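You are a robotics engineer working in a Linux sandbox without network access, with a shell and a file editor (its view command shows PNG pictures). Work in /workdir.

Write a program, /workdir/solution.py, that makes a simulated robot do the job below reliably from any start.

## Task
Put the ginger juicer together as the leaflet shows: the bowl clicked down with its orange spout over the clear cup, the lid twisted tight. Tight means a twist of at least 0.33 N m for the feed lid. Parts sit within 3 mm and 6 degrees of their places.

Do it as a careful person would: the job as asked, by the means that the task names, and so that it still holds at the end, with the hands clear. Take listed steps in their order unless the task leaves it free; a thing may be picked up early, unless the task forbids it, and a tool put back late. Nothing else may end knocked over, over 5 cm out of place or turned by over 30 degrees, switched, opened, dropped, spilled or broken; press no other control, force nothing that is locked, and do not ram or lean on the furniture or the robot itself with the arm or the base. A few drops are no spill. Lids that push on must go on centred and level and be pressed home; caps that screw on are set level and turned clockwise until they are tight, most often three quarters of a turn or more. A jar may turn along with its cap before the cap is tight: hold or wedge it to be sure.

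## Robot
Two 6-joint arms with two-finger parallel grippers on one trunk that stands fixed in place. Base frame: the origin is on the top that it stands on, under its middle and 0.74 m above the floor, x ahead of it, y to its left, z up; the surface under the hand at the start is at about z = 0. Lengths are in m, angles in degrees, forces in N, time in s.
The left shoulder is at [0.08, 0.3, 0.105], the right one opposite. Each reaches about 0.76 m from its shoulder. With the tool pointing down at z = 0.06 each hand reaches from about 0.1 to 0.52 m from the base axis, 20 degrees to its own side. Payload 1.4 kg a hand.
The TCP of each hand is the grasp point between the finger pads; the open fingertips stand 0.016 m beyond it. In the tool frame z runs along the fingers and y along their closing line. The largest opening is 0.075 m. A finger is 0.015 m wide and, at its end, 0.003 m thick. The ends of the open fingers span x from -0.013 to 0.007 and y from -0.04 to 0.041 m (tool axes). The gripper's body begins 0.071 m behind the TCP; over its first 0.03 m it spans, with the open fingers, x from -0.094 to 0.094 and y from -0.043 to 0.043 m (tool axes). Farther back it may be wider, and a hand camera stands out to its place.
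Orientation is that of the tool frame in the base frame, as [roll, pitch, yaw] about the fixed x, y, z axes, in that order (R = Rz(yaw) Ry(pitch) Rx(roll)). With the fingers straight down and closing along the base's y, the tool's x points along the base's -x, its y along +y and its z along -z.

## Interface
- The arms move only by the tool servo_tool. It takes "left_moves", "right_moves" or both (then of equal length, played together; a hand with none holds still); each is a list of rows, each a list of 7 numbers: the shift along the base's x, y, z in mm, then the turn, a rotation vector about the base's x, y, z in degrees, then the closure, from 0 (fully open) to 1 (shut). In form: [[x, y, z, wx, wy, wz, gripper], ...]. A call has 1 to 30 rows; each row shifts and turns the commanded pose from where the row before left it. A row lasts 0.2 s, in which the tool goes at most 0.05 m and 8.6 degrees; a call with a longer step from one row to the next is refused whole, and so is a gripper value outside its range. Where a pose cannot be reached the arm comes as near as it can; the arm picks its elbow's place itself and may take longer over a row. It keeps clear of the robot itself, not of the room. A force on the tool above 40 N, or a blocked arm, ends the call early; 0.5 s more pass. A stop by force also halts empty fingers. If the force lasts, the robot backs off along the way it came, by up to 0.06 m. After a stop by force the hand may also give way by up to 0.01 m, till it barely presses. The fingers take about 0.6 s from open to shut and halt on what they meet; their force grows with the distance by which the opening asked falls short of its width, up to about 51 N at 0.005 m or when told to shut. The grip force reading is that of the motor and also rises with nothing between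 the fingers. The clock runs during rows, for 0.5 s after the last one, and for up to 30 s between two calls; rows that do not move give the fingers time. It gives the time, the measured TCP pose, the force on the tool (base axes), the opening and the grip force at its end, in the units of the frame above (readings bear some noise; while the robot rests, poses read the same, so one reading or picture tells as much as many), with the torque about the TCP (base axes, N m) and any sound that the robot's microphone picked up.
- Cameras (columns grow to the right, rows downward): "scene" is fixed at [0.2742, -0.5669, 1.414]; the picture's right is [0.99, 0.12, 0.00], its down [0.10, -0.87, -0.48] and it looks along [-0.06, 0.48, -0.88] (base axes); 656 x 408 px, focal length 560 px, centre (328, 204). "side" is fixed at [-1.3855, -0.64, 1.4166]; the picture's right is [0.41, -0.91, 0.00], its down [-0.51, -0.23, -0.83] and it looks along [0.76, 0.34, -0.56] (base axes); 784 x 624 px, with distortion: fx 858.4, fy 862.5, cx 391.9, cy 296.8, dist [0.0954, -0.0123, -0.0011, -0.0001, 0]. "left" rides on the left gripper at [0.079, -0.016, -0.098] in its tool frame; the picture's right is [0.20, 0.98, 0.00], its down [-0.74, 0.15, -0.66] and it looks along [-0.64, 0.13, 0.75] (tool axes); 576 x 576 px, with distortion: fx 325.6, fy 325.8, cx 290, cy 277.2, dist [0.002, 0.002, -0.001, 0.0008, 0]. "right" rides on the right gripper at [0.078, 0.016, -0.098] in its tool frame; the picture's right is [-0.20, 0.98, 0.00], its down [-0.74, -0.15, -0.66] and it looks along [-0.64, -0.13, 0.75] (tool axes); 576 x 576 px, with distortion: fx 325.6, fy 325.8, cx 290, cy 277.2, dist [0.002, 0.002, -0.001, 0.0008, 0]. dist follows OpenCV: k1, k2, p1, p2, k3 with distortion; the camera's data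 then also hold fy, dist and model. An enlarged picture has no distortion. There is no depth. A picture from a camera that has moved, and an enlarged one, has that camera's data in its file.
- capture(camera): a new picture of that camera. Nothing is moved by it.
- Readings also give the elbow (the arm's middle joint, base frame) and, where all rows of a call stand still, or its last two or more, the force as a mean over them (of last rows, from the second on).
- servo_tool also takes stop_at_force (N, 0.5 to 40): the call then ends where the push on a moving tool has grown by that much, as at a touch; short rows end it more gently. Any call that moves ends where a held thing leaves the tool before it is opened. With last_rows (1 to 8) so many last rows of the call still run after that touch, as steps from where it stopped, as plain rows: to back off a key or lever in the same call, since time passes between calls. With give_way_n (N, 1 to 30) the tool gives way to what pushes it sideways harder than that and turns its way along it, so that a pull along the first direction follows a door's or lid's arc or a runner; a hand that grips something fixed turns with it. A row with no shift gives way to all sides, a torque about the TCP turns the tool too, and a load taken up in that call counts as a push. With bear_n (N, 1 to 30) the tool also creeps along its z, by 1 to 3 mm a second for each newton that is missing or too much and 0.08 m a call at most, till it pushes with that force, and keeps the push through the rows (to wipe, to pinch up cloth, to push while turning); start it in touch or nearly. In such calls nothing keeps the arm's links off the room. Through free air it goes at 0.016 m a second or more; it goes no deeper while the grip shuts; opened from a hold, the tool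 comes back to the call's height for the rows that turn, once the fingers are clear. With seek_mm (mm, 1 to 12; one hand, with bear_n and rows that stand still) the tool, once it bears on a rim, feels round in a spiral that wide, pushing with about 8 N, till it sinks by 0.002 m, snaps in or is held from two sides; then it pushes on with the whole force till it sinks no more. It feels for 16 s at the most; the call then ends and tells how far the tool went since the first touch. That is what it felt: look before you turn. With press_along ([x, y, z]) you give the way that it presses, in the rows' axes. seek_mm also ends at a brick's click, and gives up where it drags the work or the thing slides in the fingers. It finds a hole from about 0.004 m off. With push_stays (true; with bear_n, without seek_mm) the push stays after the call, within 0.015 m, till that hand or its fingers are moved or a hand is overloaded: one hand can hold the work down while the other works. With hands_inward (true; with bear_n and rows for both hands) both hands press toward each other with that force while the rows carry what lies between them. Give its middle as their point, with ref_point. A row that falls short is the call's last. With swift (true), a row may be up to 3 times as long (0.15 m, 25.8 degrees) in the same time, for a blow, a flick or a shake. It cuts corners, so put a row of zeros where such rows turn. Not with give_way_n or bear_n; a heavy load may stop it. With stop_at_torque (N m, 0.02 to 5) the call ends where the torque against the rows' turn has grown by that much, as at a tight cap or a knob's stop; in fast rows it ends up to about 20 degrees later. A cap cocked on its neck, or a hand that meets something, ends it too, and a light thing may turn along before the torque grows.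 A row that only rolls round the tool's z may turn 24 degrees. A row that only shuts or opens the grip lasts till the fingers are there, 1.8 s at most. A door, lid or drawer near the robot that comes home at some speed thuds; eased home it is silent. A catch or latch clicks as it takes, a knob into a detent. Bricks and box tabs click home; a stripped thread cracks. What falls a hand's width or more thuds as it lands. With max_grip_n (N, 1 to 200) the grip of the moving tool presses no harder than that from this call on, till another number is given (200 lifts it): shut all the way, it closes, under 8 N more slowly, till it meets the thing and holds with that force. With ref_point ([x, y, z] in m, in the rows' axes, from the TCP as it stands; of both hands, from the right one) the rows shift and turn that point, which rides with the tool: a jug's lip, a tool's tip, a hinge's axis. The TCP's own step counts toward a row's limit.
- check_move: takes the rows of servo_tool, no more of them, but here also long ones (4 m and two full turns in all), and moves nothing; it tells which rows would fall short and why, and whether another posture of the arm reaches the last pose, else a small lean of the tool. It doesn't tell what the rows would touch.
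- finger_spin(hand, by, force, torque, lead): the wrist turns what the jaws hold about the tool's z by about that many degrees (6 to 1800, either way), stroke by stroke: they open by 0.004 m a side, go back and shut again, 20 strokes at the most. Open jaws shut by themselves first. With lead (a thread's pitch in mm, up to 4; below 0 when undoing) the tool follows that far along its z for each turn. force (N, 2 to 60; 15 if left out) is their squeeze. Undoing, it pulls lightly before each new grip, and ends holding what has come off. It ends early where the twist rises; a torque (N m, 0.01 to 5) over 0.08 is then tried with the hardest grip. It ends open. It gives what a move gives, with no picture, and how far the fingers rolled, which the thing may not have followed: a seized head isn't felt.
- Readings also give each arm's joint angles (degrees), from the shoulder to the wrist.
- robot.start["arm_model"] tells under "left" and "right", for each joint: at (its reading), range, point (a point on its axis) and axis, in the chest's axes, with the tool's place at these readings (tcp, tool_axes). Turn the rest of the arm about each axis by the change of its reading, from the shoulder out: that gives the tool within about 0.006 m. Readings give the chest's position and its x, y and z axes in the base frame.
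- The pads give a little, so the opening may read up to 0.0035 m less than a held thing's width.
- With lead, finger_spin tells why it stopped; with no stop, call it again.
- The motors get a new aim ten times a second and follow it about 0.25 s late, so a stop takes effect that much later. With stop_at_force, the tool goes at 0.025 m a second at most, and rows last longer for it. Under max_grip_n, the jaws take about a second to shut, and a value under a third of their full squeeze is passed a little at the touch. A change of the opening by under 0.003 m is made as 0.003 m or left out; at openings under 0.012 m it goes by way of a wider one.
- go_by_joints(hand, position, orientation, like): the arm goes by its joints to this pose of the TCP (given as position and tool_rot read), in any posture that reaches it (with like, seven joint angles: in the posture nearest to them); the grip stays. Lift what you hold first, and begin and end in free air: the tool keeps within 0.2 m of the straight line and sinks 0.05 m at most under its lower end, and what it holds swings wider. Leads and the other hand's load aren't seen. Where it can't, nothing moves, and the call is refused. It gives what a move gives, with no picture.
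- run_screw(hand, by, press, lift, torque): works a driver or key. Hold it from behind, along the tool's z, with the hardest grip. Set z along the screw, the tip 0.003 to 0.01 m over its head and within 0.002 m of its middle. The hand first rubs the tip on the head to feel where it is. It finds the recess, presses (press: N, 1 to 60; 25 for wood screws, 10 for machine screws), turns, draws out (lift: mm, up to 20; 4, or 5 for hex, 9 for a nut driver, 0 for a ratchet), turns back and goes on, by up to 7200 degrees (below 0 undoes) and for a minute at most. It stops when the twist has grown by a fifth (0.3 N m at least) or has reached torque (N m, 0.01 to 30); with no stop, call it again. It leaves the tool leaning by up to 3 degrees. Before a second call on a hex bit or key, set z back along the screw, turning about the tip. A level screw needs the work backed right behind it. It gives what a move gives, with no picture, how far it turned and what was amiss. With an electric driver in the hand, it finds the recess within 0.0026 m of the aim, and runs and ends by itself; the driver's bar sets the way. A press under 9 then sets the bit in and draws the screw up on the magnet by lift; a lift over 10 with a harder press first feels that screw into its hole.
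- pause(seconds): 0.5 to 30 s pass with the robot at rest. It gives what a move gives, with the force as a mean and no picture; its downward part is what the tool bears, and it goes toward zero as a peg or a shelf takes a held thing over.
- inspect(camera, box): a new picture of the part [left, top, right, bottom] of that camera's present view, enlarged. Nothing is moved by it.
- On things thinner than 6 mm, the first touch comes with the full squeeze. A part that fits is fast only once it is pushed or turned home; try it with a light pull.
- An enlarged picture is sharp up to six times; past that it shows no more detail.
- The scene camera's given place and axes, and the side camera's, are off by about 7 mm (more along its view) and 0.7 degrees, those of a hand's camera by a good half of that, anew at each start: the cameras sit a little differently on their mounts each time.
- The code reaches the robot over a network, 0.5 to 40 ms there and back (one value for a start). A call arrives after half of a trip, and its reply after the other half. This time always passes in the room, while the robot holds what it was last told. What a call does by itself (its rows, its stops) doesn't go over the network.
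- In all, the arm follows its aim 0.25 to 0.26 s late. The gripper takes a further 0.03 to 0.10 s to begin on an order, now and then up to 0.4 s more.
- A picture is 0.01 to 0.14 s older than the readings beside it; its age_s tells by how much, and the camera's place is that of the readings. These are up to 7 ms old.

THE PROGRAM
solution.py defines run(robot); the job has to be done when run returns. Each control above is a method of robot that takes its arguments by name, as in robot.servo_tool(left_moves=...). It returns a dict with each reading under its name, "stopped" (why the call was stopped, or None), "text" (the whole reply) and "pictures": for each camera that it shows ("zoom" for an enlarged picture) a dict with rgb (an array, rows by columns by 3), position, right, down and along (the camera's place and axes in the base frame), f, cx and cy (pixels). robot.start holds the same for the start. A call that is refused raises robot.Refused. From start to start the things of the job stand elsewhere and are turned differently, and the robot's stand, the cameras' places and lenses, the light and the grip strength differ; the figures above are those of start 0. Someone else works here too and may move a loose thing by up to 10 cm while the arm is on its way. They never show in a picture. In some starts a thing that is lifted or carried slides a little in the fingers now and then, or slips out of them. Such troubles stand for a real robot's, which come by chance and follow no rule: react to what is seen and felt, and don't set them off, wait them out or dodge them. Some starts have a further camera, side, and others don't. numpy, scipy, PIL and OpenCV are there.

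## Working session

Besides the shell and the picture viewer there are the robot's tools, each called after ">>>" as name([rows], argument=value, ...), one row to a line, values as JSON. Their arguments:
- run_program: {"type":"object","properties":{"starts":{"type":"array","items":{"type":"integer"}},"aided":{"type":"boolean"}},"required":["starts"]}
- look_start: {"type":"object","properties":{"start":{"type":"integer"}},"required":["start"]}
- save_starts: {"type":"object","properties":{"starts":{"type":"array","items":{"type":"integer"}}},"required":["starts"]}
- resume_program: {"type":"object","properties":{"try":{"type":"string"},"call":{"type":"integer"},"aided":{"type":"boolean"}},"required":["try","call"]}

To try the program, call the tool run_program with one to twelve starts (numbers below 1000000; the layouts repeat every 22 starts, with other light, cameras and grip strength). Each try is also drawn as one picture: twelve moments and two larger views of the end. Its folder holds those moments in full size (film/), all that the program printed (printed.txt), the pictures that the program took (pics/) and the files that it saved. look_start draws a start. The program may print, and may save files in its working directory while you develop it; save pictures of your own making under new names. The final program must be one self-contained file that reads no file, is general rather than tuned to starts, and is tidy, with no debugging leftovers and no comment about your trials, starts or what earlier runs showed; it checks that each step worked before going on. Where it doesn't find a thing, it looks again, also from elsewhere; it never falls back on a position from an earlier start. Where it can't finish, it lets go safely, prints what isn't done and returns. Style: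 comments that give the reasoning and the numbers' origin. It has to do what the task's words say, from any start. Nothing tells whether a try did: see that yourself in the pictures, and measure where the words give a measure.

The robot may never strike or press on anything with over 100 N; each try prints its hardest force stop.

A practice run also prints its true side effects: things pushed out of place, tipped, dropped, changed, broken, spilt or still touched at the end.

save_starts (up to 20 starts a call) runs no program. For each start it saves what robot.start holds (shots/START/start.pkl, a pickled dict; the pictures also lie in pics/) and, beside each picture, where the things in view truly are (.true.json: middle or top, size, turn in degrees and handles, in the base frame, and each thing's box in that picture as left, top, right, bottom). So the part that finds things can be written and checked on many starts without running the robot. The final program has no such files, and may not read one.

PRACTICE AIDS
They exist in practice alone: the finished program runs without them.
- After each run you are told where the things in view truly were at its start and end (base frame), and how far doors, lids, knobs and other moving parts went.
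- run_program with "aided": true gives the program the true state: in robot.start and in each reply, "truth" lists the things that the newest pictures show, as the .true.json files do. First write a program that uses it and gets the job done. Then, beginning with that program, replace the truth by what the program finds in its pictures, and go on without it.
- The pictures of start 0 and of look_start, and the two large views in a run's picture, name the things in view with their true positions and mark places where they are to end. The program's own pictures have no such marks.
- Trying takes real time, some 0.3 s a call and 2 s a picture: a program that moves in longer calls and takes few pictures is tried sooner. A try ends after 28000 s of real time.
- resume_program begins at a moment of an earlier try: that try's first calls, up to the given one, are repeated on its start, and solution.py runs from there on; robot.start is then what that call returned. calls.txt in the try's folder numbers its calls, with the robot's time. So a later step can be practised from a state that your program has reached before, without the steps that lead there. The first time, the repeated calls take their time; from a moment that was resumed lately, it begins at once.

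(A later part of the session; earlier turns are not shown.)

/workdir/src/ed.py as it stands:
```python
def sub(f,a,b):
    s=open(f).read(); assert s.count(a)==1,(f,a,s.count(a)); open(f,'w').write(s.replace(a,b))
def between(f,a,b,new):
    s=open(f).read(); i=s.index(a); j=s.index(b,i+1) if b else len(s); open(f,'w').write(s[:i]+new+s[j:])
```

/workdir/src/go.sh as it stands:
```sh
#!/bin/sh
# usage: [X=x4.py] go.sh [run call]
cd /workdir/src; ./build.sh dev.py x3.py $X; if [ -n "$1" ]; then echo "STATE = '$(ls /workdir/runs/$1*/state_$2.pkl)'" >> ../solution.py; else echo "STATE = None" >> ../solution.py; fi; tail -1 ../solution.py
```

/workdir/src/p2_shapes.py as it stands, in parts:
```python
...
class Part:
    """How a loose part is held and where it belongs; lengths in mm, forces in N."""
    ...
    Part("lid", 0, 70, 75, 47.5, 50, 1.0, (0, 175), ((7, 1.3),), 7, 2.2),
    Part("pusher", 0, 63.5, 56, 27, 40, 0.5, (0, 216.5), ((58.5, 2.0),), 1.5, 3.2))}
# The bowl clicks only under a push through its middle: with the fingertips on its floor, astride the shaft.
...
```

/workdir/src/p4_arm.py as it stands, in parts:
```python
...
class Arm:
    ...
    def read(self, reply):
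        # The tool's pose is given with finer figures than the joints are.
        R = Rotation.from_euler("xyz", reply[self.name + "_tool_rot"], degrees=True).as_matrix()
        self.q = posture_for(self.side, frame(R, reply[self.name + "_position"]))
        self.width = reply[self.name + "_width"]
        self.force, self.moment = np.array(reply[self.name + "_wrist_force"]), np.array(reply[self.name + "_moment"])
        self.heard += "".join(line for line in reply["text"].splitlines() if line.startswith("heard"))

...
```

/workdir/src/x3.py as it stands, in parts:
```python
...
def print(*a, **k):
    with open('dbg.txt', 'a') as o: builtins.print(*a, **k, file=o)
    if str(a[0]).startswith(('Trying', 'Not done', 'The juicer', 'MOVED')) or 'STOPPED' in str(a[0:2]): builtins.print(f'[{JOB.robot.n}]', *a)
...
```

>>> run_program(starts=[102,103,105,106,110,111])

```text
start 102: the program ran to its end; ended at 1127 s after 537 calls; force stops 0; side effects: none; picture: runs/043_start102/film.png
truly, at the start (base frame, m): pulp cup middle [0.115, -0.068, 0.04], turned -118.0 degrees; juice cup middle [0.162, 0.215, 0.04], turned -8.0 degrees; wiper cage middle [0.259, 0.335, 0.035], turned 108.0 degrees; cone strainer middle [0.225, -0.233, 0.04], turned 144.0 degrees; juicer auger middle [0.466, -0.111, 0.041], turned -103.0 degrees; juicer pusher middle [0.131, 0.077, 0.042], turned -38.0 degrees; juicer bowl middle [0.43, 0.271, 0.033], turned -78.0 degrees; feed lid middle [0.437, -0.286, 0.05], turned -143.0 degrees; drip pan middle [0.281, -0.496, 0.015], turned -65.0 degrees; cross bar middle [0.44, -0.52, 0.012], turned -87.0 degrees; juicer base middle [0.33, 0.045, 0.076], turned -90.0 degrees; juicer leaflet middle [0.619, 0.045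, 0.133], turned -90.0 degrees; honey press frame middle [0.33, -0.705, 0.08], turned -90.0 degrees
truly, at the end (base frame, m): pulp cup middle [0.329, 0.153, 0.052], turned -58.0 degrees; juice cup middle [0.329, -0.062, 0.052], turned -38.0 degrees; wiper cage middle [0.329, 0.046, 0.155], turned 112.0 degrees; cone strainer middle [0.329, 0.045, 0.16], turned 176.0 degrees; juicer auger middle [0.33, 0.045, 0.165], turned -91.0 degrees; juicer pusher middle [0.329, 0.045, 0.258], turned -108.0 degrees; juicer bowl middle [0.33, 0.046, 0.148], turned -90.0 degrees; feed lid middle [0.33, 0.045, 0.221], turned 177.0 degrees; honey press frame middle [0.33, -0.705, 0.08], turned -90.0 degrees; drip pan middle [0.281, -0.496, 0.015], turned -65.0 degrees; walnut tray middle [0.22, 0.7, 0.014], turned -90.0 degrees; cross bar middle [0.44, -0.52, 0.012], turned -87.0 degrees; spindle rest middle [0.462, -0.735, 0.02], turned -90.0 degrees; honey press leaflet middle [0.619, -0.705, 0.133], turned -90.0 degrees; comb basket middle [0.3, -0.91, 0.04], turned -90.0 degrees; pressing plate middle [0.43, -0.905, 0.024], turned -90.0 degrees
The juicer is put together.

start 103: the program ran to its end; ended at 1099 s after 508 calls; force stops 0; side effects: none; picture: runs/043_start103/film.png
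truly, at the start (base frame, m): pulp cup middle [0.074, -0.094, 0.04], turned 36.0 degrees; juice cup middle [0.263, 0.157, 0.04], turned -87.0 degrees; wiper cage middle [0.288, 0.257, 0.035], turned 0.0 degrees; cone strainer middle [0.218, -0.29, 0.04], turned 166.0 degrees; juicer auger middle [0.457, -0.121, 0.041], turned -88.0 degrees; juicer pusher middle [0.193, -0.034, 0.042], turned -81.0 degrees; juicer bowl middle [0.431, 0.187, 0.033], turned -93.0 degrees; feed lid middle [0.498, -0.389, 0.05], turned 126.0 degrees; juicer base middle [0.33, -0.055, 0.076], turned -90.0 degrees; juicer leaflet middle [0.619, -0.055, 0.133], turned -90.0 degrees; drip pan middle [0.281, -0.596, 0.015], turned -65.0 degrees; cross bar middle [0.44, -0.62, 0.012], turned -87.0 degrees; walnut tray middle [0.22, 0.6, 0.014], turned -90.0 degrees
truly, at the end (base frame, m): pulp cup middle [0.33, 0.053, 0.052], turned 97.0 degrees; juice cup middle [0.329, -0.163, 0.052], turned -87.0 degrees; wiper cage middle [0.33, -0.055, 0.155], turned -98.0 degrees; cone strainer middle [0.331, -0.054, 0.16], turned -123.0 degrees; juicer auger middle [0.33, -0.055, 0.165], turned -90.0 degrees; juicer pusher middle [0.329, -0.055, 0.258], turned -81.0 degrees; juicer bowl middle [0.33, -0.054, 0.148], turned -91.0 degrees; feed lid middle [0.33, -0.055, 0.221], turned 78.0 degrees; drip pan middle [0.281, -0.596, 0.015], turned -65.0 degrees; walnut tray middle [0.22, 0.6, 0.014], turned -90.0 degrees; cross bar middle [0.44, -0.62, 0.012], turned -87.0 degrees; honey press frame middle [0.33, -0.805, 0.08], turned -90.0 degrees; spindle rest middle [0.462, -0.835, 0.02], turned -90.0 degrees; honey press leaflet middle [0.619, -0.805, 0.133], turned -90.0 degrees
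The juicer is put together.

start 105: the program ran to its end; ended at 1245 s after 587 calls; force stops 0; side effects: none; picture: runs/043_start105/film.png
truly, at the start (base frame, m): pulp cup middle [0.094, 0.102, 0.04], turned 38.0 degrees; juice cup middle [0.158, 0.332, 0.04], turned 106.0 degrees; wiper cage middle [0.168, 0.458, 0.035], turned -33.0 degrees; cone strainer middle [0.132, -0.072, 0.04], turned 134.0 degrees; juicer auger middle [0.461, 0.021, 0.041], turned -94.0 degrees; juicer pusher middle [0.448, 0.133, 0.042], turned 91.0 degrees; juicer bowl middle [0.431, 0.457, 0.033], turned -174.0 degrees; feed lid middle [0.488, -0.159, 0.05], turned 154.0 degrees; juicer base middle [0.33, 0.145, 0.076], turned -90.0 degrees; cross bar middle [0.44, -0.42, 0.012], turned -87.0 degrees; drip pan middle [0.281, -0.396, 0.015], turned -65.0 degrees; juicer leaflet middle [0.612, 0.161, 0.133], turned -90.0 degrees; honey press frame middle [0.33, -0.605, 0.08], turned -90.0 degrees; spindle rest middle [0.462, -0.635, 0.02], turned -90.0 degrees; honey press leaflet middle [0.619, -0.605, 0.133], turned -90.0 degrees
truly, at the end (base frame, m): pulp cup middle [0.329, 0.252, 0.052], turned 17.0 degrees; juice cup middle [0.329, 0.038, 0.052], turned 69.0 degrees; wiper cage middle [0.33, 0.145, 0.155], turned -82.0 degrees; cone strainer middle [0.331, 0.145, 0.16], turned 178.0 degrees; juicer auger middle [0.329, 0.145, 0.165], turned -150.0 degrees; juicer pusher middle [0.33, 0.146, 0.258], turned 60.0 degrees; juicer bowl middle [0.33, 0.146, 0.148], turned -90.0 degrees; feed lid middle [0.33, 0.145, 0.221], turned 113.0 degrees; honey press frame middle [0.33, -0.605, 0.08], turned -90.0 degrees; spindle rest middle [0.462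, -0.635, 0.02], turned -90.0 degrees; comb basket middle [0.3, -0.81, 0.04], turned -90.0 degrees; walnut tray middle [0.22, 0.8, 0.014], turned -90.0 degrees; drip pan middle [0.281, -0.396, 0.015], turned -65.0 degrees; pressing plate middle [0.43, -0.805, 0.024], turned -90.0 degrees; cross bar middle [0.44, -0.42, 0.012], turned -87.0 degrees; honey press leaflet middle [0.619, -0.605, 0.133], turned -90.0 degrees
The juicer is put together.

start 106: the program ran to its end; ended at 1224 s after 561 calls; force stops 0; side effects: none; picture: runs/043_start106/film.png
truly, at the start (base frame, m): pulp cup middle [0.172, 0.094, 0.04], turned 179.0 degrees; juice cup middle [0.19, 0.235, 0.04], turned -5.0 degrees; wiper cage middle [0.183, 0.433, 0.035], turned 130.0 degrees; cone strainer middle [0.212, -0.211, 0.04], turned -128.0 degrees; juicer auger middle [0.469, -0.001, 0.041], turned -100.0 degrees; juicer pusher middle [0.19, -0.056, 0.042], turned -69.0 degrees; juicer bowl middle [0.43, 0.371, 0.033], turned -78.0 degrees; feed lid middle [0.499, -0.156, 0.05], turned -82.0 degrees; juicer base middle [0.33, 0.145, 0.076], turned -90.0 degrees; cross bar middle [0.44, -0.42, 0.012], turned -87.0 degrees; drip pan middle [0.281, -0.396, 0.015], turned -65.0 degrees; juicer leaflet middle [0.619, 0.145, 0.133], turned -90.0 degrees; honey press frame middle [0.33, -0.605, 0.08], turned -90.0 degrees; spindle rest middle [0.462, -0.635, 0.02], turned -90.0 degrees; honey press leaflet middle [0.619, -0.605, 0.133], turned -90.0 degrees
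truly, at the end (base frame, m): pulp cup middle [0.329, 0.253, 0.052], turned 138.0 degrees; juice cup middle [0.329, 0.038, 0.052], turned 12.0 degrees; wiper cage middle [0.329, 0.144, 0.155], turned 27.0 degrees; cone strainer middle [0.329, 0.145, 0.16], turned -121.0 degrees; juicer auger middle [0.33, 0.145, 0.165], turned -150.0 degrees; juicer pusher middle [0.329, 0.144, 0.258], turned -41.0 degrees; juicer bowl middle [0.33, 0.146, 0.148], turned -91.0 degrees; feed lid middle [0.33, 0.145, 0.221], turned -123.0 degrees; honey press frame middle [0.33, -0.605, 0.08], turned -90.0 degrees; spindle rest middle [0.462, -0.635, 0.02], turned -90.0 degrees; comb basket middle [0.3, -0.81, 0.04], turned -90.0 degrees; drip pan middle [0.281, -0.396, 0.015], turned -65.0 degrees; cross bar middle [0.44, -0.42, 0.012], turned -87.0 degrees; walnut tray middle [0.22, 0.8, 0.014], turned -90.0 degrees; pressing plate middle [0.43, -0.805, 0.024], turned -90.0 degrees; honey press leaflet middle [0.619, -0.605, 0.133], turned -90.0 degrees
Trying to set the pusher in its place: the fingers missed the pusher: they are 46 mm apart.
The juicer is put together.

start 110: the program ran to its end; ended at 1214 s after 563 calls; force stops 0; side effects: none; picture: runs/043_start110/film.png
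truly, at the start (base frame, m): pulp cup middle [0.168, -0.106, 0.04], turned -41.0 degrees; juice cup middle [0.204, 0.24, 0.04], turned -98.0 degrees; wiper cage middle [0.204, 0.394, 0.035], turned 160.0 degrees; cone strainer middle [0.285, -0.097, 0.04], turned -77.0 degrees; juicer auger middle [0.467, 0.026, 0.041], turned -99.0 degrees; juicer pusher middle [0.103, 0.055, 0.042], turned 109.0 degrees; juicer bowl middle [0.432, 0.357, 0.033], turned -88.0 degrees; feed lid middle [0.489, -0.185, 0.05], turned 1.0 degrees; cross bar middle [0.44, -0.42, 0.012], turned -87.0 degrees; juicer base middle [0.33, 0.145, 0.076], turned -90.0 degrees; drip pan middle [0.281, -0.396, 0.015], turned -65.0 degrees; juicer leaflet middle [0.619, 0.145, 0.133], turned -90.0 degrees; honey press frame middle [0.33, -0.605, 0.08], turned -90.0 degrees; spindle rest middle [0.462, -0.635, 0.02], turned -90.0 degrees; honey press leaflet middle [0.619, -0.605, 0.133], turned -90.0 degrees
truly, at the end (base frame, m): pulp cup middle [0.331, 0.252, 0.052], turned -1.0 degrees; juice cup middle [0.33, 0.036, 0.052], turned -29.0 degrees; wiper cage middle [0.329, 0.145, 0.155], turned 132.0 degrees; cone strainer middle [0.33, 0.146, 0.16], turned -75.0 degrees; juicer auger middle [0.33, 0.145, 0.165], turned -150.0 degrees; juicer pusher middle [0.329, 0.145, 0.258], turned -154.0 degrees; juicer bowl middle [0.33, 0.146, 0.148], turned -90.0 degrees; feed lid middle [0.33, 0.145, 0.221], turned -39.0 degrees; honey press frame middle [0.33, -0.605, 0.08], turned -90.0 degrees; spindle rest middle [0.462, -0.635, 0.02], turned -90.0 degrees; comb basket middle [0.3, -0.81, 0.04], turned -90.0 degrees; drip pan middle [0.281, -0.396, 0.015], turned -65.0 degrees; cross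 bar middle [0.44, -0.42, 0.012], turned -87.0 degrees; walnut tray middle [0.22, 0.8, 0.014], turned -90.0 degrees; pressing plate middle [0.43, -0.805, 0.024], turned -90.0 degrees; honey press leaflet middle [0.619, -0.605, 0.133], turned -90.0 degrees
Trying to set the pusher in its place: the fingers missed the pusher: they are 46 mm apart.
The juicer is put together.

start 111: the program ran to its end; ended at 1269 s after 582 calls; force stops 0; side effects: none; picture: runs/043_start111/film.png
truly, at the start (base frame, m): pulp cup middle [0.109, -0.119, 0.04], turned -80.0 degrees; juice cup middle [0.183, 0.138, 0.04], turned 43.0 degrees; wiper cage middle [0.248, 0.252, 0.035], turned -176.0 degrees; cone strainer middle [0.207, -0.286, 0.04], turned -125.0 degrees; juicer auger middle [0.461, -0.077, 0.041], turned -171.0 degrees; juicer pusher middle [0.123, -0.023, 0.042], turned -128.0 degrees; juicer bowl middle [0.482, 0.246, 0.033], turned 171.0 degrees; feed lid middle [0.525, -0.374, 0.05], turned 64.0 degrees; juicer base middle [0.33, -0.055, 0.076], turned -90.0 degrees; juicer leaflet middle [0.619, -0.055, 0.133], turned -90.0 degrees; drip pan middle [0.281, -0.596, 0.015], turned -65.0 degrees; cross bar middle [0.44, -0.62, 0.012], turned -87.0 degrees; walnut tray middle [0.22, 0.6, 0.014], turned -90.0 degrees
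truly, at the end (base frame, m): pulp cup middle [0.329, 0.053, 0.052], turned -48.0 degrees; juice cup middle [0.329, -0.164, 0.052], turned 33.0 degrees; wiper cage middle [0.33, -0.055, 0.155], turned -173.0 degrees; cone strainer middle [0.331, -0.055, 0.16], turned -117.0 degrees; juicer auger middle [0.33, -0.055, 0.165], turned 153.0 degrees; juicer pusher middle [0.33, -0.056, 0.258], turned -84.0 degrees; juicer bowl middle [0.33, -0.054, 0.148], turned -89.0 degrees; feed lid middle [0.33, -0.055, 0.221], turned 15.0 degrees; drip pan middle [0.281, -0.596, 0.015], turned -65.0 degrees; walnut tray middle [0.22, 0.6, 0.014], turned -90.0 degrees; cross bar middle [0.44, -0.62, 0.012], turned -87.0 degrees; honey press frame middle [0.33, -0.805, 0.08], turned -90.0 degrees; spindle rest middle [0.462, -0.835, 0.02], turned -90.0 degrees; honey press leaflet middle [0.619, -0.805, 0.133], turned -90.0 degrees
Trying to set the pusher in its place: the fingers missed the pusher: they are 46 mm apart.
The juicer is put together.
```

```bash
cd /workdir/runs; grep -l "missed the pusher" */dbg.txt */printed.txt 2>/dev/null; grep -h "PLAN pusher" 03[6-9]*/dbg.txt 04*/dbg.txt | sort | uniq -c; ls 043_start106; tail -75 043_start106/calls.txt | cut -c1-220; diff ../bak7/p8_job.py ../src/p8_job.py | head -120
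```

```text
043_start106/printed.txt
043_start110/printed.txt
043_start111/printed.txt
      3 PLAN pusher left 55 None
     10 PLAN pusher left 60 None
      6 PLAN pusher right 55 None
      1 PLAN pusher right 55 [ 0.44 -0.18]
      3 PLAN pusher right 60 None
      5 PLAN pusher right 65 None
      1 PLAN pusher right 70 None
      1 PLAN pusher right 75 None
calls.txt
film
film.png
pics
printed.txt
solution.py
487 1056.3 s servo_tool
488 1064.4 s servo_tool
489 1065.7 s servo_tool
490 1067.5 s servo_tool
491 1068.5 s pause
492 1068.5 s capture
493 1071.2 s servo_tool
494 1072.9 s servo_tool
495 1074.7 s servo_tool
496 1078.8 s servo_tool
497 1079.8 s pause
498 1079.9 s capture
499 1082.3 s servo_tool
500 1085.1 s servo_tool
501 1086.8 s servo_tool
502 1088.8 s servo_tool
503 1093.9 s servo_tool
504 1101.0 s servo_tool
505 1103.0 s servo_tool
506 1104.7 s servo_tool
507 1111.9 s servo_tool
508 1113.7 s servo_tool
509 1113.7 s capture
510 1116.7 s servo_tool
511 1118.4 s servo_tool
512 1118.5 s capture
513 1121.4 s servo_tool
514 1123.1 s servo_tool
515 1123.2 s capture
516 1132.5 s servo_tool
517 1134.2 s servo_tool
518 1137.2 s servo_tool
519 1144.6 s servo_tool
520 1145.7 s servo_tool
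521 1147.5 s servo_tool
522 1148.5 s pause
523 1148.5 s capture
524 1150.8 s servo_tool
525 1152.5 s servo_tool
526 1154.2 s servo_tool
527 1158.4 s servo_tool
528 1159.4 s pause
529 1159.4 s capture
530 1161.9 s servo_tool
531 1165.2 s servo_tool
532 1170.2 s servo_tool
533 1171.2 s pause
534 1171.2 s capture
535 1175.7 s servo_tool
536 1177.5 s servo_tool
537 1184.0 s servo_tool
538 1185.8 s servo_tool
539 1186.8 s pause
540 1186.8 s capture
541 1188.9 s servo_tool
542 1190.0 s pause
543 1190.0 s capture
544 1190.1 s inspect
545 1192.5 s servo_tool
546 1194.3 s servo_tool
547 1195.3 s pause
548 1195.3 s capture
549 1195.4 s inspect
550 1197.8 s servo_tool
551 1200.6 s servo_tool
552 1202.3 s servo_tool
553 1204.3 s servo_tool
554 1207.2 s servo_tool
555 1208.3 s pause
556 1208.3 s capture
557 1208.4 s inspect
558 1214.8 s servo_tool
559 1216.6 s servo_tool
560 1222.7 s servo_tool
561 1224.4 s servo_tool
39,46c39,43
<     def look_again(self, arm, name, near):
<         """Whether the part and its neighbours still are where they were. Those that are not are lost."""
<         points = carry(self.poses[name], points_on(BULK[name]))
<         self.face(arm, points, lambda postures: sharpness(arm.camera(postures), points[:1])[:, 0]
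<                   - length(postures - near) / (200 * DEG))
<         self.views = self.pictures(arm)
<         loose = {other: loose_spread(other, 4, 0.3 if on_table(self.poses[other]) else 3)
<                  for other in PARTS if other not in self.mounted}
---
>     def recheck(self, name):
>         """Whether a part and its neighbours are, in the views, where they were. Those that are not are lost."""
>         # A move of 0.1 m can bring a thing within the hand's 0.15 m only from 0.25 m off.
>         loose = {other: loose_spread(other, 4, 0.3 if on_table(pose) else 3) for other, pose in self.poses.items()
>                  if other in PARTS and other not in self.mounted and length((pose - self.poses[name])[:3, 3]) < 0.25}
54a52,59
>     def look_again(self, arm, name, near):
>         """Takes a close look at a part, from a posture near the given one; whether all is as it was."""
>         points = carry(self.poses[name], points_on(BULK[name]))
>         self.face(arm, points, lambda postures: sharpness(arm.camera(postures), points[:1])[:, 0]
>                   - length(postures - near) / (200 * DEG))
>         self.views = self.pictures(arm)
>         return self.recheck(name)
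> 
86c91
<         gauges = [other for other in ("base", "bowl", "cage", "lid") if other != name and other in ("base", *self.mounted)]
---
>         gauges = ["base"] + [other for other in ("bowl", "cage", "lid") if other != name and other in self.mounted]
105c110
<         name, views, expected = arm.held, self.pictures(arm, focus), arm.load()
---
>         name, views, expected = arm.held.name, self.pictures(arm, focus), arm.load()
139c144
<         arm.held, arm.grip, self.views = part.name, inverse(arm.tool()) @ pose, []
---
>         arm.held, arm.grip, self.views = part, inverse(arm.tool()) @ pose, []
146c151
<         self.poses[arm.held] = arm.load()
---
>         self.poses[arm.held.name] = arm.load()
148,149c153,154
<         name, arm.held = arm.held, None
<         arm.open_to(PARTS[name].opening * MM)
---
>         part, arm.held = arm.held, None
>         arm.open_to(part.opening * MM)
```

```bash
cd /workdir/runs; ls 043_start106/pics | tail -24 | tr '\n' ' '; diff ../bak7/p6_plan.py ../src/p6_plan.py; diff ../bak7/p2_shapes.py ../src/p2_shapes.py;  grep -h -A3 "PLAN pusher" 040*/dbg.txt | cut -c1-200
```

```text
565_right.json 565_right.png 568_right.json 568_right.png 576_left.json 576_left.png 582_left.json 582_left.png 588_left.json 588_left.png 594_left.json 594_left.png 597_left.json 597_left.png 598_zoom.json 598_zoom.png 602_left.json 602_left.png 603_zoom.json 603_zoom.png 610_left.json 610_left.png 611_zoom.json 611_zoom.png 21c21,22
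<     return turned(inverse(frame(R, corner - R @ FINGERTIP))[:, None], TURNS)
---
>     grips = turned(inverse(frame(R, corner - R @ FINGERTIP))[:, None], TURNS)
>     return grips @ upside_down(part.name) if part.by_foot else grips
99c100
<     """The arm, the grip and the stopover (or None) for getting a part to its place.
---
>     """How to get a part to its place: the way to hold it, the arm, the grip and the stopover (or None).
101,102c102,103
<     Where no grip serves both ends, the part is set down on the way and taken anew. One that lies
<     on its side may first have to be laid so that it points another way.
---
>     Where no grip serves both ends, the part is set down on the way and taken anew. One that has
>     tipped over may first have to be laid on its side so that it points a better way.
104,111c105,111
<     attitudes = UPRIGHT
<     if tipped(poses[part.name]):
<         part = replace(part, tilt=130 if "cup" in part.name else 95)  # the others have a shoulder in the way
<         if part.name != "bowl":
<             attitudes = np.vstack([UPRIGHT, on_its_side(part.name)[::2]])
<     taking = rate_both(arms, part, poses[part.name], poses)
<     setting = rate_both(arms, part, place_of(part.name, poses["base"]), poses)
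<     setting = within(setting, part.swing)
---
>     name, attitudes = part.name, UPRIGHT
>     if tipped(poses[name]):
>         part = TIPPED[name]
>         if name != "bowl":  # its spouts keep it from lying in a known way
>             attitudes = np.vstack([UPRIGHT, on_its_side(name)[::2]])
>     hold, taking = part, rate_both(arms, part, poses[name], poses)
>     setting = within(rate_both(arms, part, place_of(name, poses["base"]), poses), part.swing)
113,118c113,122
<     needed = best.max() + 0.2  # a stopover has to be worth its while
<     for place in free_places(part.name, poses, attitudes) if 0 < taking.max() and best.max() < 0.3 else ():
<         between = rate_both(arms, part, place, poses)
<         for k in range(len(TURNS) if part.name == "bowl" else 1):
<             first = carrying(part, taking, np.roll(between, k, -1))
<             merit = min(first.max(), carrying(part, np.roll(between, k, -1), setting).max())
---
>     if taking.max() <= 0 and tipped(poses[name]) and name in BY_THE_FOOT:
>         hold = BY_THE_FOOT[name]
>         taking = rate_both(arms, hold, poses[name], poses)
>     needed = max(best.max() + 0.2, 0)  # a stopover has to be worth its while
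>     for place in free_places(name, poses, attitudes) if taking.max() > 0 and best.max() < 0.3 else ():
>         leaving = rate_both(arms, hold, place, poses)
>         retaking = leaving if hold is part else rate_both(arms, part, place, poses)
>         for k in range(len(TURNS) if name == "bowl" else 1):
>             first = carrying(hold, taking, np.roll(leaving, k, -1))
>             merit = min(first.max(), carrying(part, np.roll(retaking, k, -1), setting).max())
121c125
<         if needed > 0.8:
---
>         if needed > (0.8 if attitudes is UPRIGHT else 0.3):
124,125c128,129
<         raise NoWay(f"no grip is free for the {part.name}")
<     return *best_grip(arms, part, best), stopover
---
>         raise NoWay(f"no grip is free for the {name}")
>     return hold, *best_grip(arms, hold, best), stopover
165a166,173
> def middle_of(name):
>     return frame(p=height_of(name) / 2 * UP)
> 
> 
> def upside_down(name):
>     return frame(spin(0, np.pi), height_of(name) * UP)
> 
> 
195a204
>     by_foot: bool = False  # whether it is held from its lower end; tips is then counted from its top
212a222,225
> # A part that has tipped over needs steeper grips, but on all except the cups a shoulder is soon in the way.
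> TIPPED = {name: replace(part, tilt=130 if "cup" in name else 95) for name, part in PARTS.items()}
> BY_THE_FOOT = {name: replace(TIPPED[name], wall=0, tips=tips, opening=75, width=width, by_foot=True)
>                for name, tips, width in (("juice cup", 52, 53), ("pulp cup", 52, 53), ("strainer", 71, 59))}
PLAN pusher right 60 None
  [541] look_again pusher (-177.5,153.5,-1.3) lean(-0.0,-0.1) yaw 89.5 sup 0.73/1.0 moved 2.5mm 0.1d  | true[541] (-176,150,0..83) tilt 0 yaw -36
  [547] reach pusher (-176.8,151.6,1.2) lean(0.1,-0.5) yaw 89.5 sup 0.55/0.7 moved 2.4mm 0.5d  | true[547] (-176,150,0..83) tilt 0 yaw -36
  [552] watch pusher (-174.9,152.1,129.2) lean(-0.4,-2.2) yaw 89.7 sup 0.61/0.4 moved 1.4mm 1.3d  | true[552] (-176,149,127..211) tilt 1 yaw -36
--
PLAN pusher left 60 None
  [519] look_again pusher (-190.1,43.0,-1.4) lean(0.1,0.2) yaw 89.4 sup 0.76/1.0 moved 2.0mm 0.2d  | true[519] (-188,44,0..83) tilt 0 yaw -115
  [525] reach pusher (-188.8,45.1,-0.8) lean(0.2,-0.2) yaw 89.4 sup 0.65/0.7 moved 2.6mm 0.3d  | true[525] (-188,44,0..83) tilt 0 yaw -115
  [530] watch pusher (-188.1,41.1,130.2) lean(-0.8,1.4) yaw 88.6 sup 0.73/0.5 moved 2.4mm 1.5d  | true[530] (-189,43,130..214) tilt 1 yaw -115
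--
PLAN pusher right 55 [ 0.44 -0.18]
  [556] look_again pusher (-148.5,86.6,-1.7) lean(0.1,-0.2) yaw 88.9 sup 0.72/1.0 moved 2.5mm 0.2d  | true[556] (-147,85,0..83) tilt 0 yaw 100
  [562] reach pusher (-147.7,85.6,0.6) lean(0.2,-0.3) yaw 88.9 sup 0.65/0.9 moved 1.4mm 0.3d  | true[562] (-147,85,0..83) tilt 0 yaw 100
  [567] watch pusher (-146.6,88.2,129.3) lean(-1.4,-1.3) yaw 89.2 sup 0.67/0.9 moved 1.6mm 1.6d  | true[567] (-148,86,127..212) tilt 2 yaw 100
--
PLAN pusher left 60 None
  [584] look_again pusher (104.5,-341.7,0.9) lean(-0.1,0.1) yaw -21.1 sup 0.61/1.0 moved 2.6mm 0.1d  | true[584] (101,-341,0..83) tilt 0 yaw -10
  [590] reach pusher (100.4,-341.5,3.8) lean(-0.3,0.7) yaw -21.1 sup 0.69/0.8 moved 5.6mm 0.7d  | true[590] (101,-341,0..83) tilt 0 yaw -10
  [595] watch pusher (104.2,-339.4,144.2) lean(-0.8,1.7) yaw -21.1 sup 0.75/0.9 moved 2.3mm 0.3d  | true[595] (101,-340,140..224) tilt 1 yaw -10
--
PLAN pusher left 60 None
  [483] look_again pusher (-204.4,90.6,-0.9) lean(-0.0,0.1) yaw 91.5 sup 0.69/1.0 moved 1.3mm 0.1d  | true[483] (-203,91,0..83) tilt 0 yaw 84
  [489] reach pusher (-202.2,91.1,-0.5) lean(-0.3,-0.6) yaw 91.5 sup 0.75/0.7 moved 2.3mm 0.7d  | true[489] (-203,91,0..83) tilt 0 yaw 84
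  [494] watch pusher (-202.3,87.3,130.4) lean(-0.1,0.9) yaw 91.3 sup 0.76/0.6 moved 2.8mm 1.4d  | true[494] (-202,88,130..214) tilt 0 yaw 84
--
PLAN pusher left 60 None
  [490] look_again pusher (-166.2,-109.2,-1.2) lean(0.0,0.2) yaw 89.8 sup 0.64/1.0 moved 1.6mm 0.2d  | true[490] (-166,-108,0..83) tilt 0 yaw 135
  [496] reach pusher (-166.7,-107.3,0.1) lean(0.1,0.4) yaw 89.8 sup 0.71/0.8 moved 2.0mm 0.4d  | true[496] (-166,-108,0..83) tilt 0 yaw 135
  [501] watch pusher (-162.1,-107.5,129.3) lean(-0.4,1.0) yaw 89.6 sup 0.74/0.5 moved 2.1mm 0.8d  | true[501] (-162,-106,128..212) tilt 0 yaw 135
--
PLAN pusher left 60 None
  [595] look_again pusher (140.7,93.7,-0.2) lean(-0.1,0.1) yaw 91.8 sup 0.50/1.0 moved 3.3mm 0.2d  | true[595] (140,97,0..83) tilt 0 yaw -43
  [601] reach pusher (141.0,94.8,1.5) lean(-0.3,0.3) yaw 91.8 sup 0.69/0.9 moved 1.9mm 0.4d  | true[601] (140,97,0..83) tilt 0 yaw -43
  [606] watch pusher (145.4,97.4,130.4) lean(-1.7,0.5) yaw 91.9 sup 0.71/0.8 moved 2.0mm 0.6d  | true[606] (144,99,128..211) tilt 1 yaw -43
```

```bash
cd /workdir/runs; ls 043_start106/pics/*.png | tail -22 | tr '\n' ' '; python3 - <<'EOF'
import cv2,numpy as np,glob
fs=sorted(glob.glob('/workdir/runs/043_start106/pics/*.png'))[-17:-5]
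ims=[]
for f in fs:
    im=cv2.resize(cv2.imread(f),(432,432)); cv2.putText(im,f.split('/')[-1],(5,425),0,0.6,(0,0,255),2); ims.append(im)
cv2.imwrite('/tmp/a.png',np.vstack([np.hstack(ims[i:i+4]) for i in (0,4,8)]))
EOF
```

```text
043_start106/pics/467_zoom.png 043_start106/pics/472_right.png 043_start106/pics/473_zoom.png 043_start106/pics/478_right.png 043_start106/pics/479_zoom.png 043_start106/pics/532_right.png 043_start106/pics/533_zoom.png 043_start106/pics/544_left.png 043_start106/pics/550_left.png 043_start106/pics/562_right.png 043_start106/pics/565_right.png 043_start106/pics/568_right.png 043_start106/pics/576_left.png 043_start106/pics/582_left.png 043_start106/pics/588_left.png 043_start106/pics/594_left.png 043_start106/pics/597_left.png 043_start106/pics/598_zoom.png 043_start106/pics/602_left.png 043_start106/pics/603_zoom.png 043_start106/pics/610_left.png 043_start106/pics/611_zoom.png 
```

View /tmp/a.png

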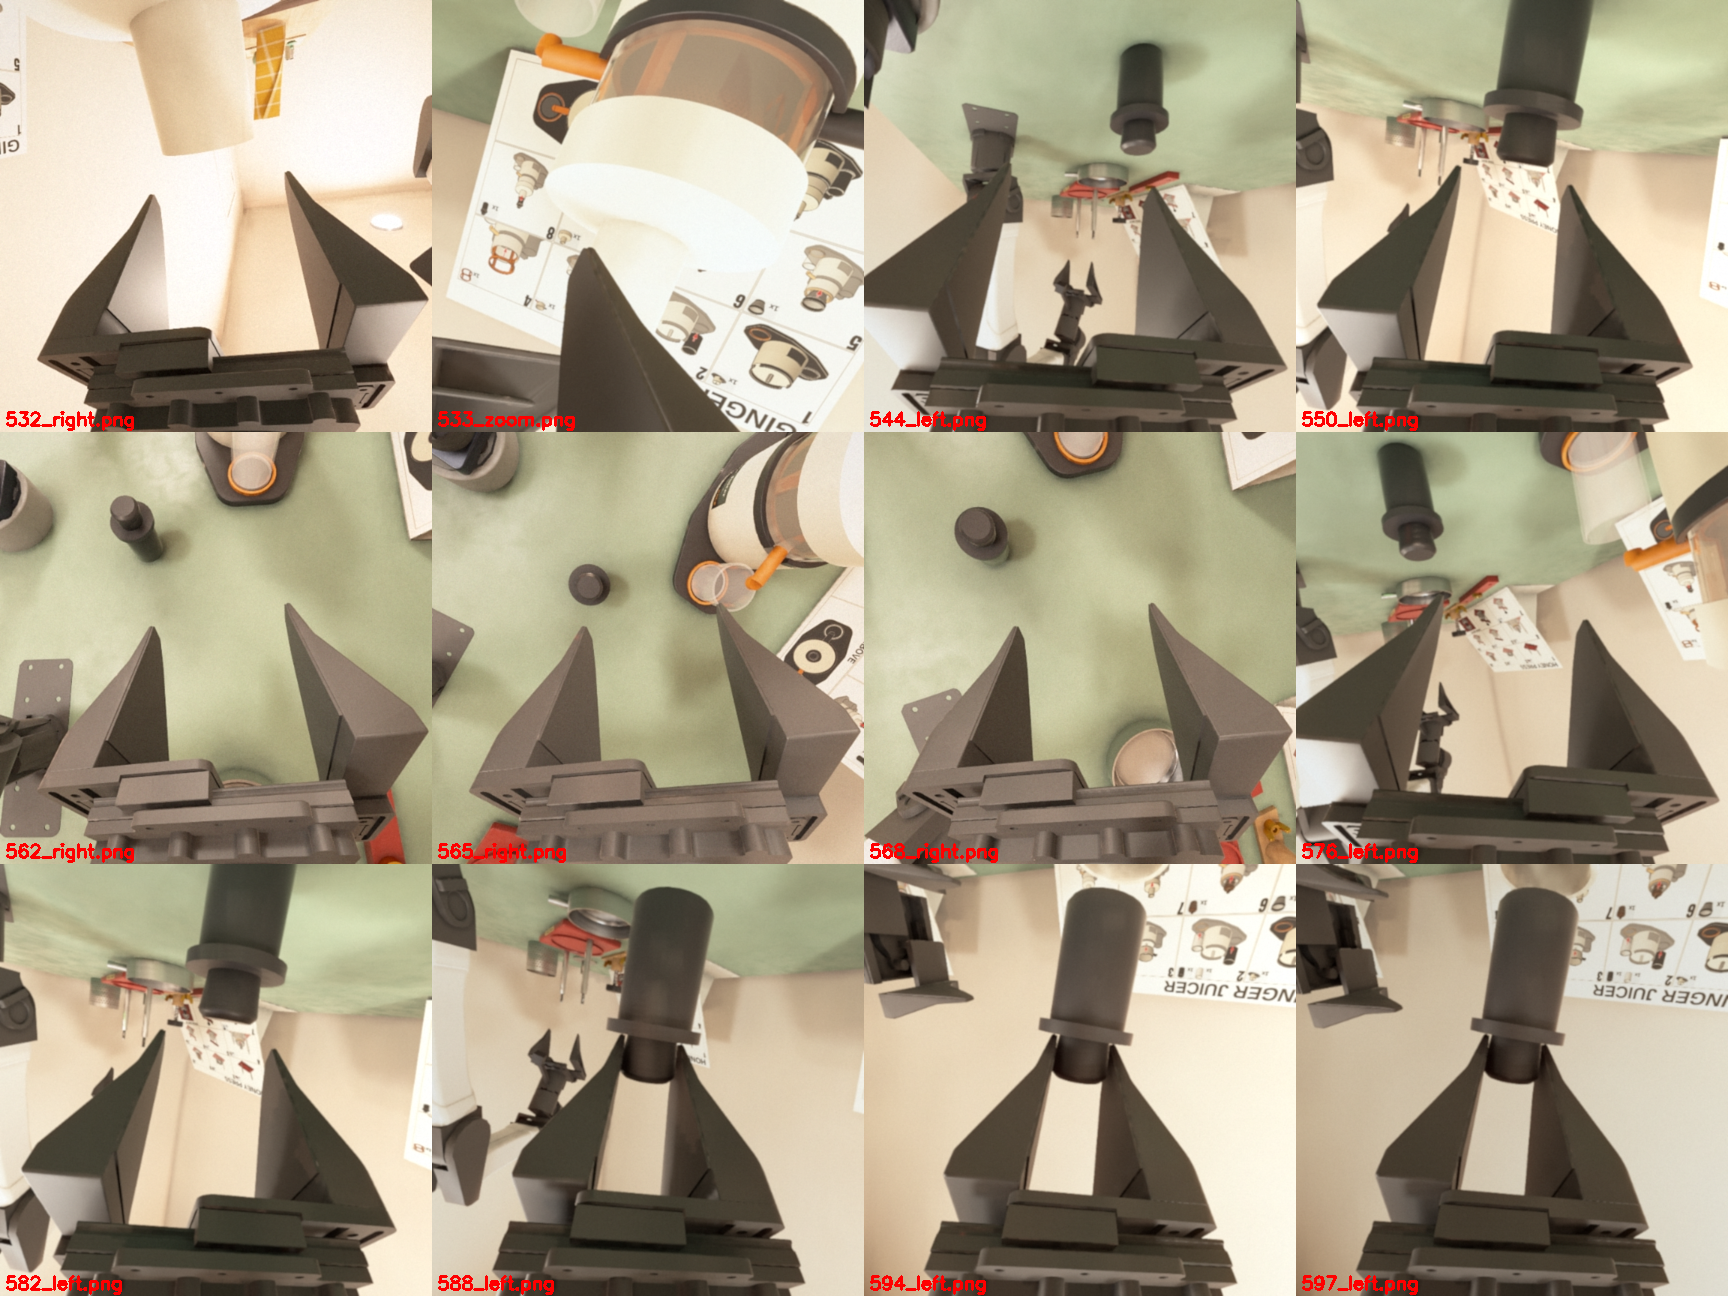

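```bash
cd /workdir/runs; diff ../bak7/p4_arm.py ../src/p4_arm.py; python3 - <<'EOF'
import glob,re
for d in sorted(glob.glob('03[6-9]*')+glob.glob('04[01]*')):
    try: L=open(d+'/log.txt').read().splitlines()
    except: continue
    idx=[i for i,l in enumerate(L) if l.startswith('=== MISS') and ' pusher ' in l]
    if not idx: continue
    i=idx[0]
    prev=[l for l in L[:i] if l.startswith('=== MISS')][-2:]
    w=[l for l in L[i-30:i] if '_width' in l][-2:]
    print(d,[re.search(r'MISS (\w+).* mm (\[.*?\])',p).groups() for p in prev],w)
EOF
```

```text
27c27
<         self.held, self.grip = None, None  # the name of the part in the hand, its frame in the tool's
---
>         self.held, self.grip = None, None  # the part in the hand, and its frame in the tool's
68,76c68,71
<     def hand(self, width=None, held=None, grip=None):
<         """The balls of the gripper and of what it holds: as they are, unless told otherwise."""
<         if width is None:
<             width, held, grip = self.width, self.held, self.grip
<         balls = hand_balls(self.side, width)
<         if held:
<             load = carry(grip, points_on(BULK[held]))
<             balls = np.vstack([balls, np.c_[load, np.full(len(load), SLIDE_MARGIN)]])
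<         return balls
---
>     def hand(self):
>         """The balls of the gripper and of what it holds."""
>         load = carry(self.grip, points_on(BULK[self.held.name])) if self.held else np.zeros((0, 3))
>         return np.vstack([hand_balls(self.side, self.width), np.c_[load, np.full(len(load), SLIDE_MARGIN)]])
127c122
<         weight = PARTS[self.held].weight if self.held else 0.0
---
>         weight = self.held.weight if self.held else 0.0
159c154
<         expected = PARTS[self.held].width * MM
---
>         expected = self.held.width * MM
036_start48 [('right', '[-0.14 -0.23  2.87]'), ('right', '[ 0.54 -1.15  1.23]')] ['left_width: 0.075', 'right_width: 0.0284']
036_start61 [('right', '[ 0.68 -2.33  3.98]'), ('right', '[ 0.99 -1.54  3.72]')] ['left_width: 0.075', 'right_width: 0.0286']
036_start62 [('left', '[-1.13 -0.41 -1.5 ]'), ('left', '[-0.73  0.31 -1.34]')] ['left_width: 0.0282', 'right_width: 0.075']
036_start66 [('left', '[-1.81  0.72 -0.8 ]'), ('left', '[ 0.85  0.82 -1.62]')] ['left_width: 0.0285', 'right_width: 0.0747']
037_start67 [('right', '[-0.81 -0.26 -1.09]'), ('right', '[0.48 0.42 0.45]')] ['left_width: 0.0749', 'right_width: 0.0286']
037_start68 [('right', '[-0.24  0.86  4.49]'), ('right', '[0.65 0.04 2.29]')] ['left_width: 0.0749', 'right_width: 0.0283']
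037_start69 [('right', '[-1.7   0.67  2.65]'), ('right', '[0.65 0.4  1.88]')] ['left_width: 0.0749', 'right_width: 0.0285']
037_start71 [('right', '[ 0.54  2.5  -1.69]'), ('right', '[ 0.73  2.12 -1.71]')] ['left_width: 0.0748', 'right_width: 0.0286']
037_start74 [('right', '[-0.83  2.16  1.11]'), ('right', '[-1.85  1.97  0.39]')] ['left_width: 0.075', 'right_width: 0.0283']
037_start75 [('left', '[-0.49 -1.5  -0.17]'), ('left', '[-0.85 -1.55 -0.29]')] ['left_width: 0.0283', 'right_width: 0.0748']
038_start76 [('left', '[-0.89  0.35  2.45]'), ('left', '[-0.91 -1.04  2.16]')] ['left_width: 0.0281', 'right_width: 0.0749']
038_start77 [('left', '[-1.5  -1.28 -0.83]'), ('left', '[-1.31 -0.45 -0.25]')] ['left_width: 0.0285', 'right_width: 0.0747']
038_start78 [('right', '[-1.5  -2.06  3.25]'), ('right', '[ 0.06 -2.09  2.66]')] ['left_width: 0.075', 'right_width: 0.0285']
038_start79 [('right', '[ 1.12  1.62 -0.29]'), ('right', '[-0.31  2.61 -0.73]')] ['left_width: 0.0748', 'right_width: 0.0286']
038_start80 [('right', '[-0.55  0.09 -1.06]'), ('right', '[ 0.41  0.56 -1.16]')] ['left_width: 0.075', 'right_width: 0.0285']
038_start81 [('right', '[ 1.76 -0.31  0.27]'), ('right', '[ 2.57 -0.74  1.14]')] ['left_width: 0.0747', 'right_width: 0.0282']
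040_start104 [('right', '[-0.14 -0.84 -0.61]'), ('right', '[-0.58 -0.42 -0.22]')] ['left_width: 0.0749', 'right_width: 0.0281']
040_start107 [('left', '[ 0.65 -0.71 -0.53]'), ('left', '[-0.79 -0.65 -0.93]')] ['left_width: 0.0282', 'right_width: 0.075']
040_start92 [('right', '[-2.32 -0.94  3.23]'), ('right', '[-1.45  0.66  3.48]')] ['left_width: 0.0748', 'right_width: 0.0284']
040_start93 [('left', '[-0.85 -0.71 -1.45]'), ('left', '[-1.22  0.96 -1.31]')] ['left_width: 0.0281', 'right_width: 0.0748']
040_start94 [('left', '[-1.14  2.49 -1.97]'), ('left', '[ 0.83  3.65 -1.54]')] ['left_width: 0.0281', 'right_width: 0.0749']
040_start95 [('left', '[-1.42 -1.33 -2.63]'), ('left', '[-0.86  1.93 -0.86]')] ['left_width: 0.0283', 'right_width: 0.0749']
041_start100 [('right', '[-2.62 -1.66  1.82]'), ('right', '[-0.77 -1.46  0.78]')] ['left_width: 0.0749', 'right_width: 0.0285']
041_start96 [('right', '[-2.8  -0.    0.99]'), ('right', '[ 0.53 -0.35  0.58]')] ['left_width: 0.0749', 'right_width: 0.0281']
041_start97 [('left', '[-0.29  1.14 -2.77]'), ('left', '[-0.79  0.8  -1.5 ]')] ['left_width: 0.0', 'right_width: 0.0745']
041_start98 [('left', '[ 1.15 -1.13  1.  ]'), ('left', '[0.87 0.76 0.81]')] ['left_width: 0.0283', 'right_width: 0.0748']
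```

```bash
cd /workdir/src; cat > /tmp/e.py <<'EOF'
from ed import *
sub('p2_shapes.py', 'Part("pusher", 0, 63.5, 56,', 'Part("pusher", 0, 65.5, 56,')
EOF
PYTHONPATH=. python3 /tmp/e.py; ./go.sh; cat rep.sh
```

```text
STATE = None
#!/bin/sh
# short report of run dirs
cd /workdir/runs; for d in "$@"; do echo "== $d"; grep -v "^  \[" $d/dbg.txt | grep -v "^TWIST\|^HEX e\|^| true" | awk '{printf "%s; ", $0}' | sed -E 's/([0-9]\.[0-9])[0-9]+/\1/g; s/== checkpoint [^:]*: call ([0-9]+);/\n[\1]/g; s/(GATE|SITS|PLAN) (juice cup|pulp cup|bowl|cage|strainer|auger|pusher|lid)/\1 \2/g; s/GATE [a-z ]+/G/g; s/SITS [a-z ]+/S /g; s/ None//g; s/PLAN //g; s/\[[- 0-9.]+\] ;//g' | tr -d '\n' | cut -c1-1500; echo; done
```

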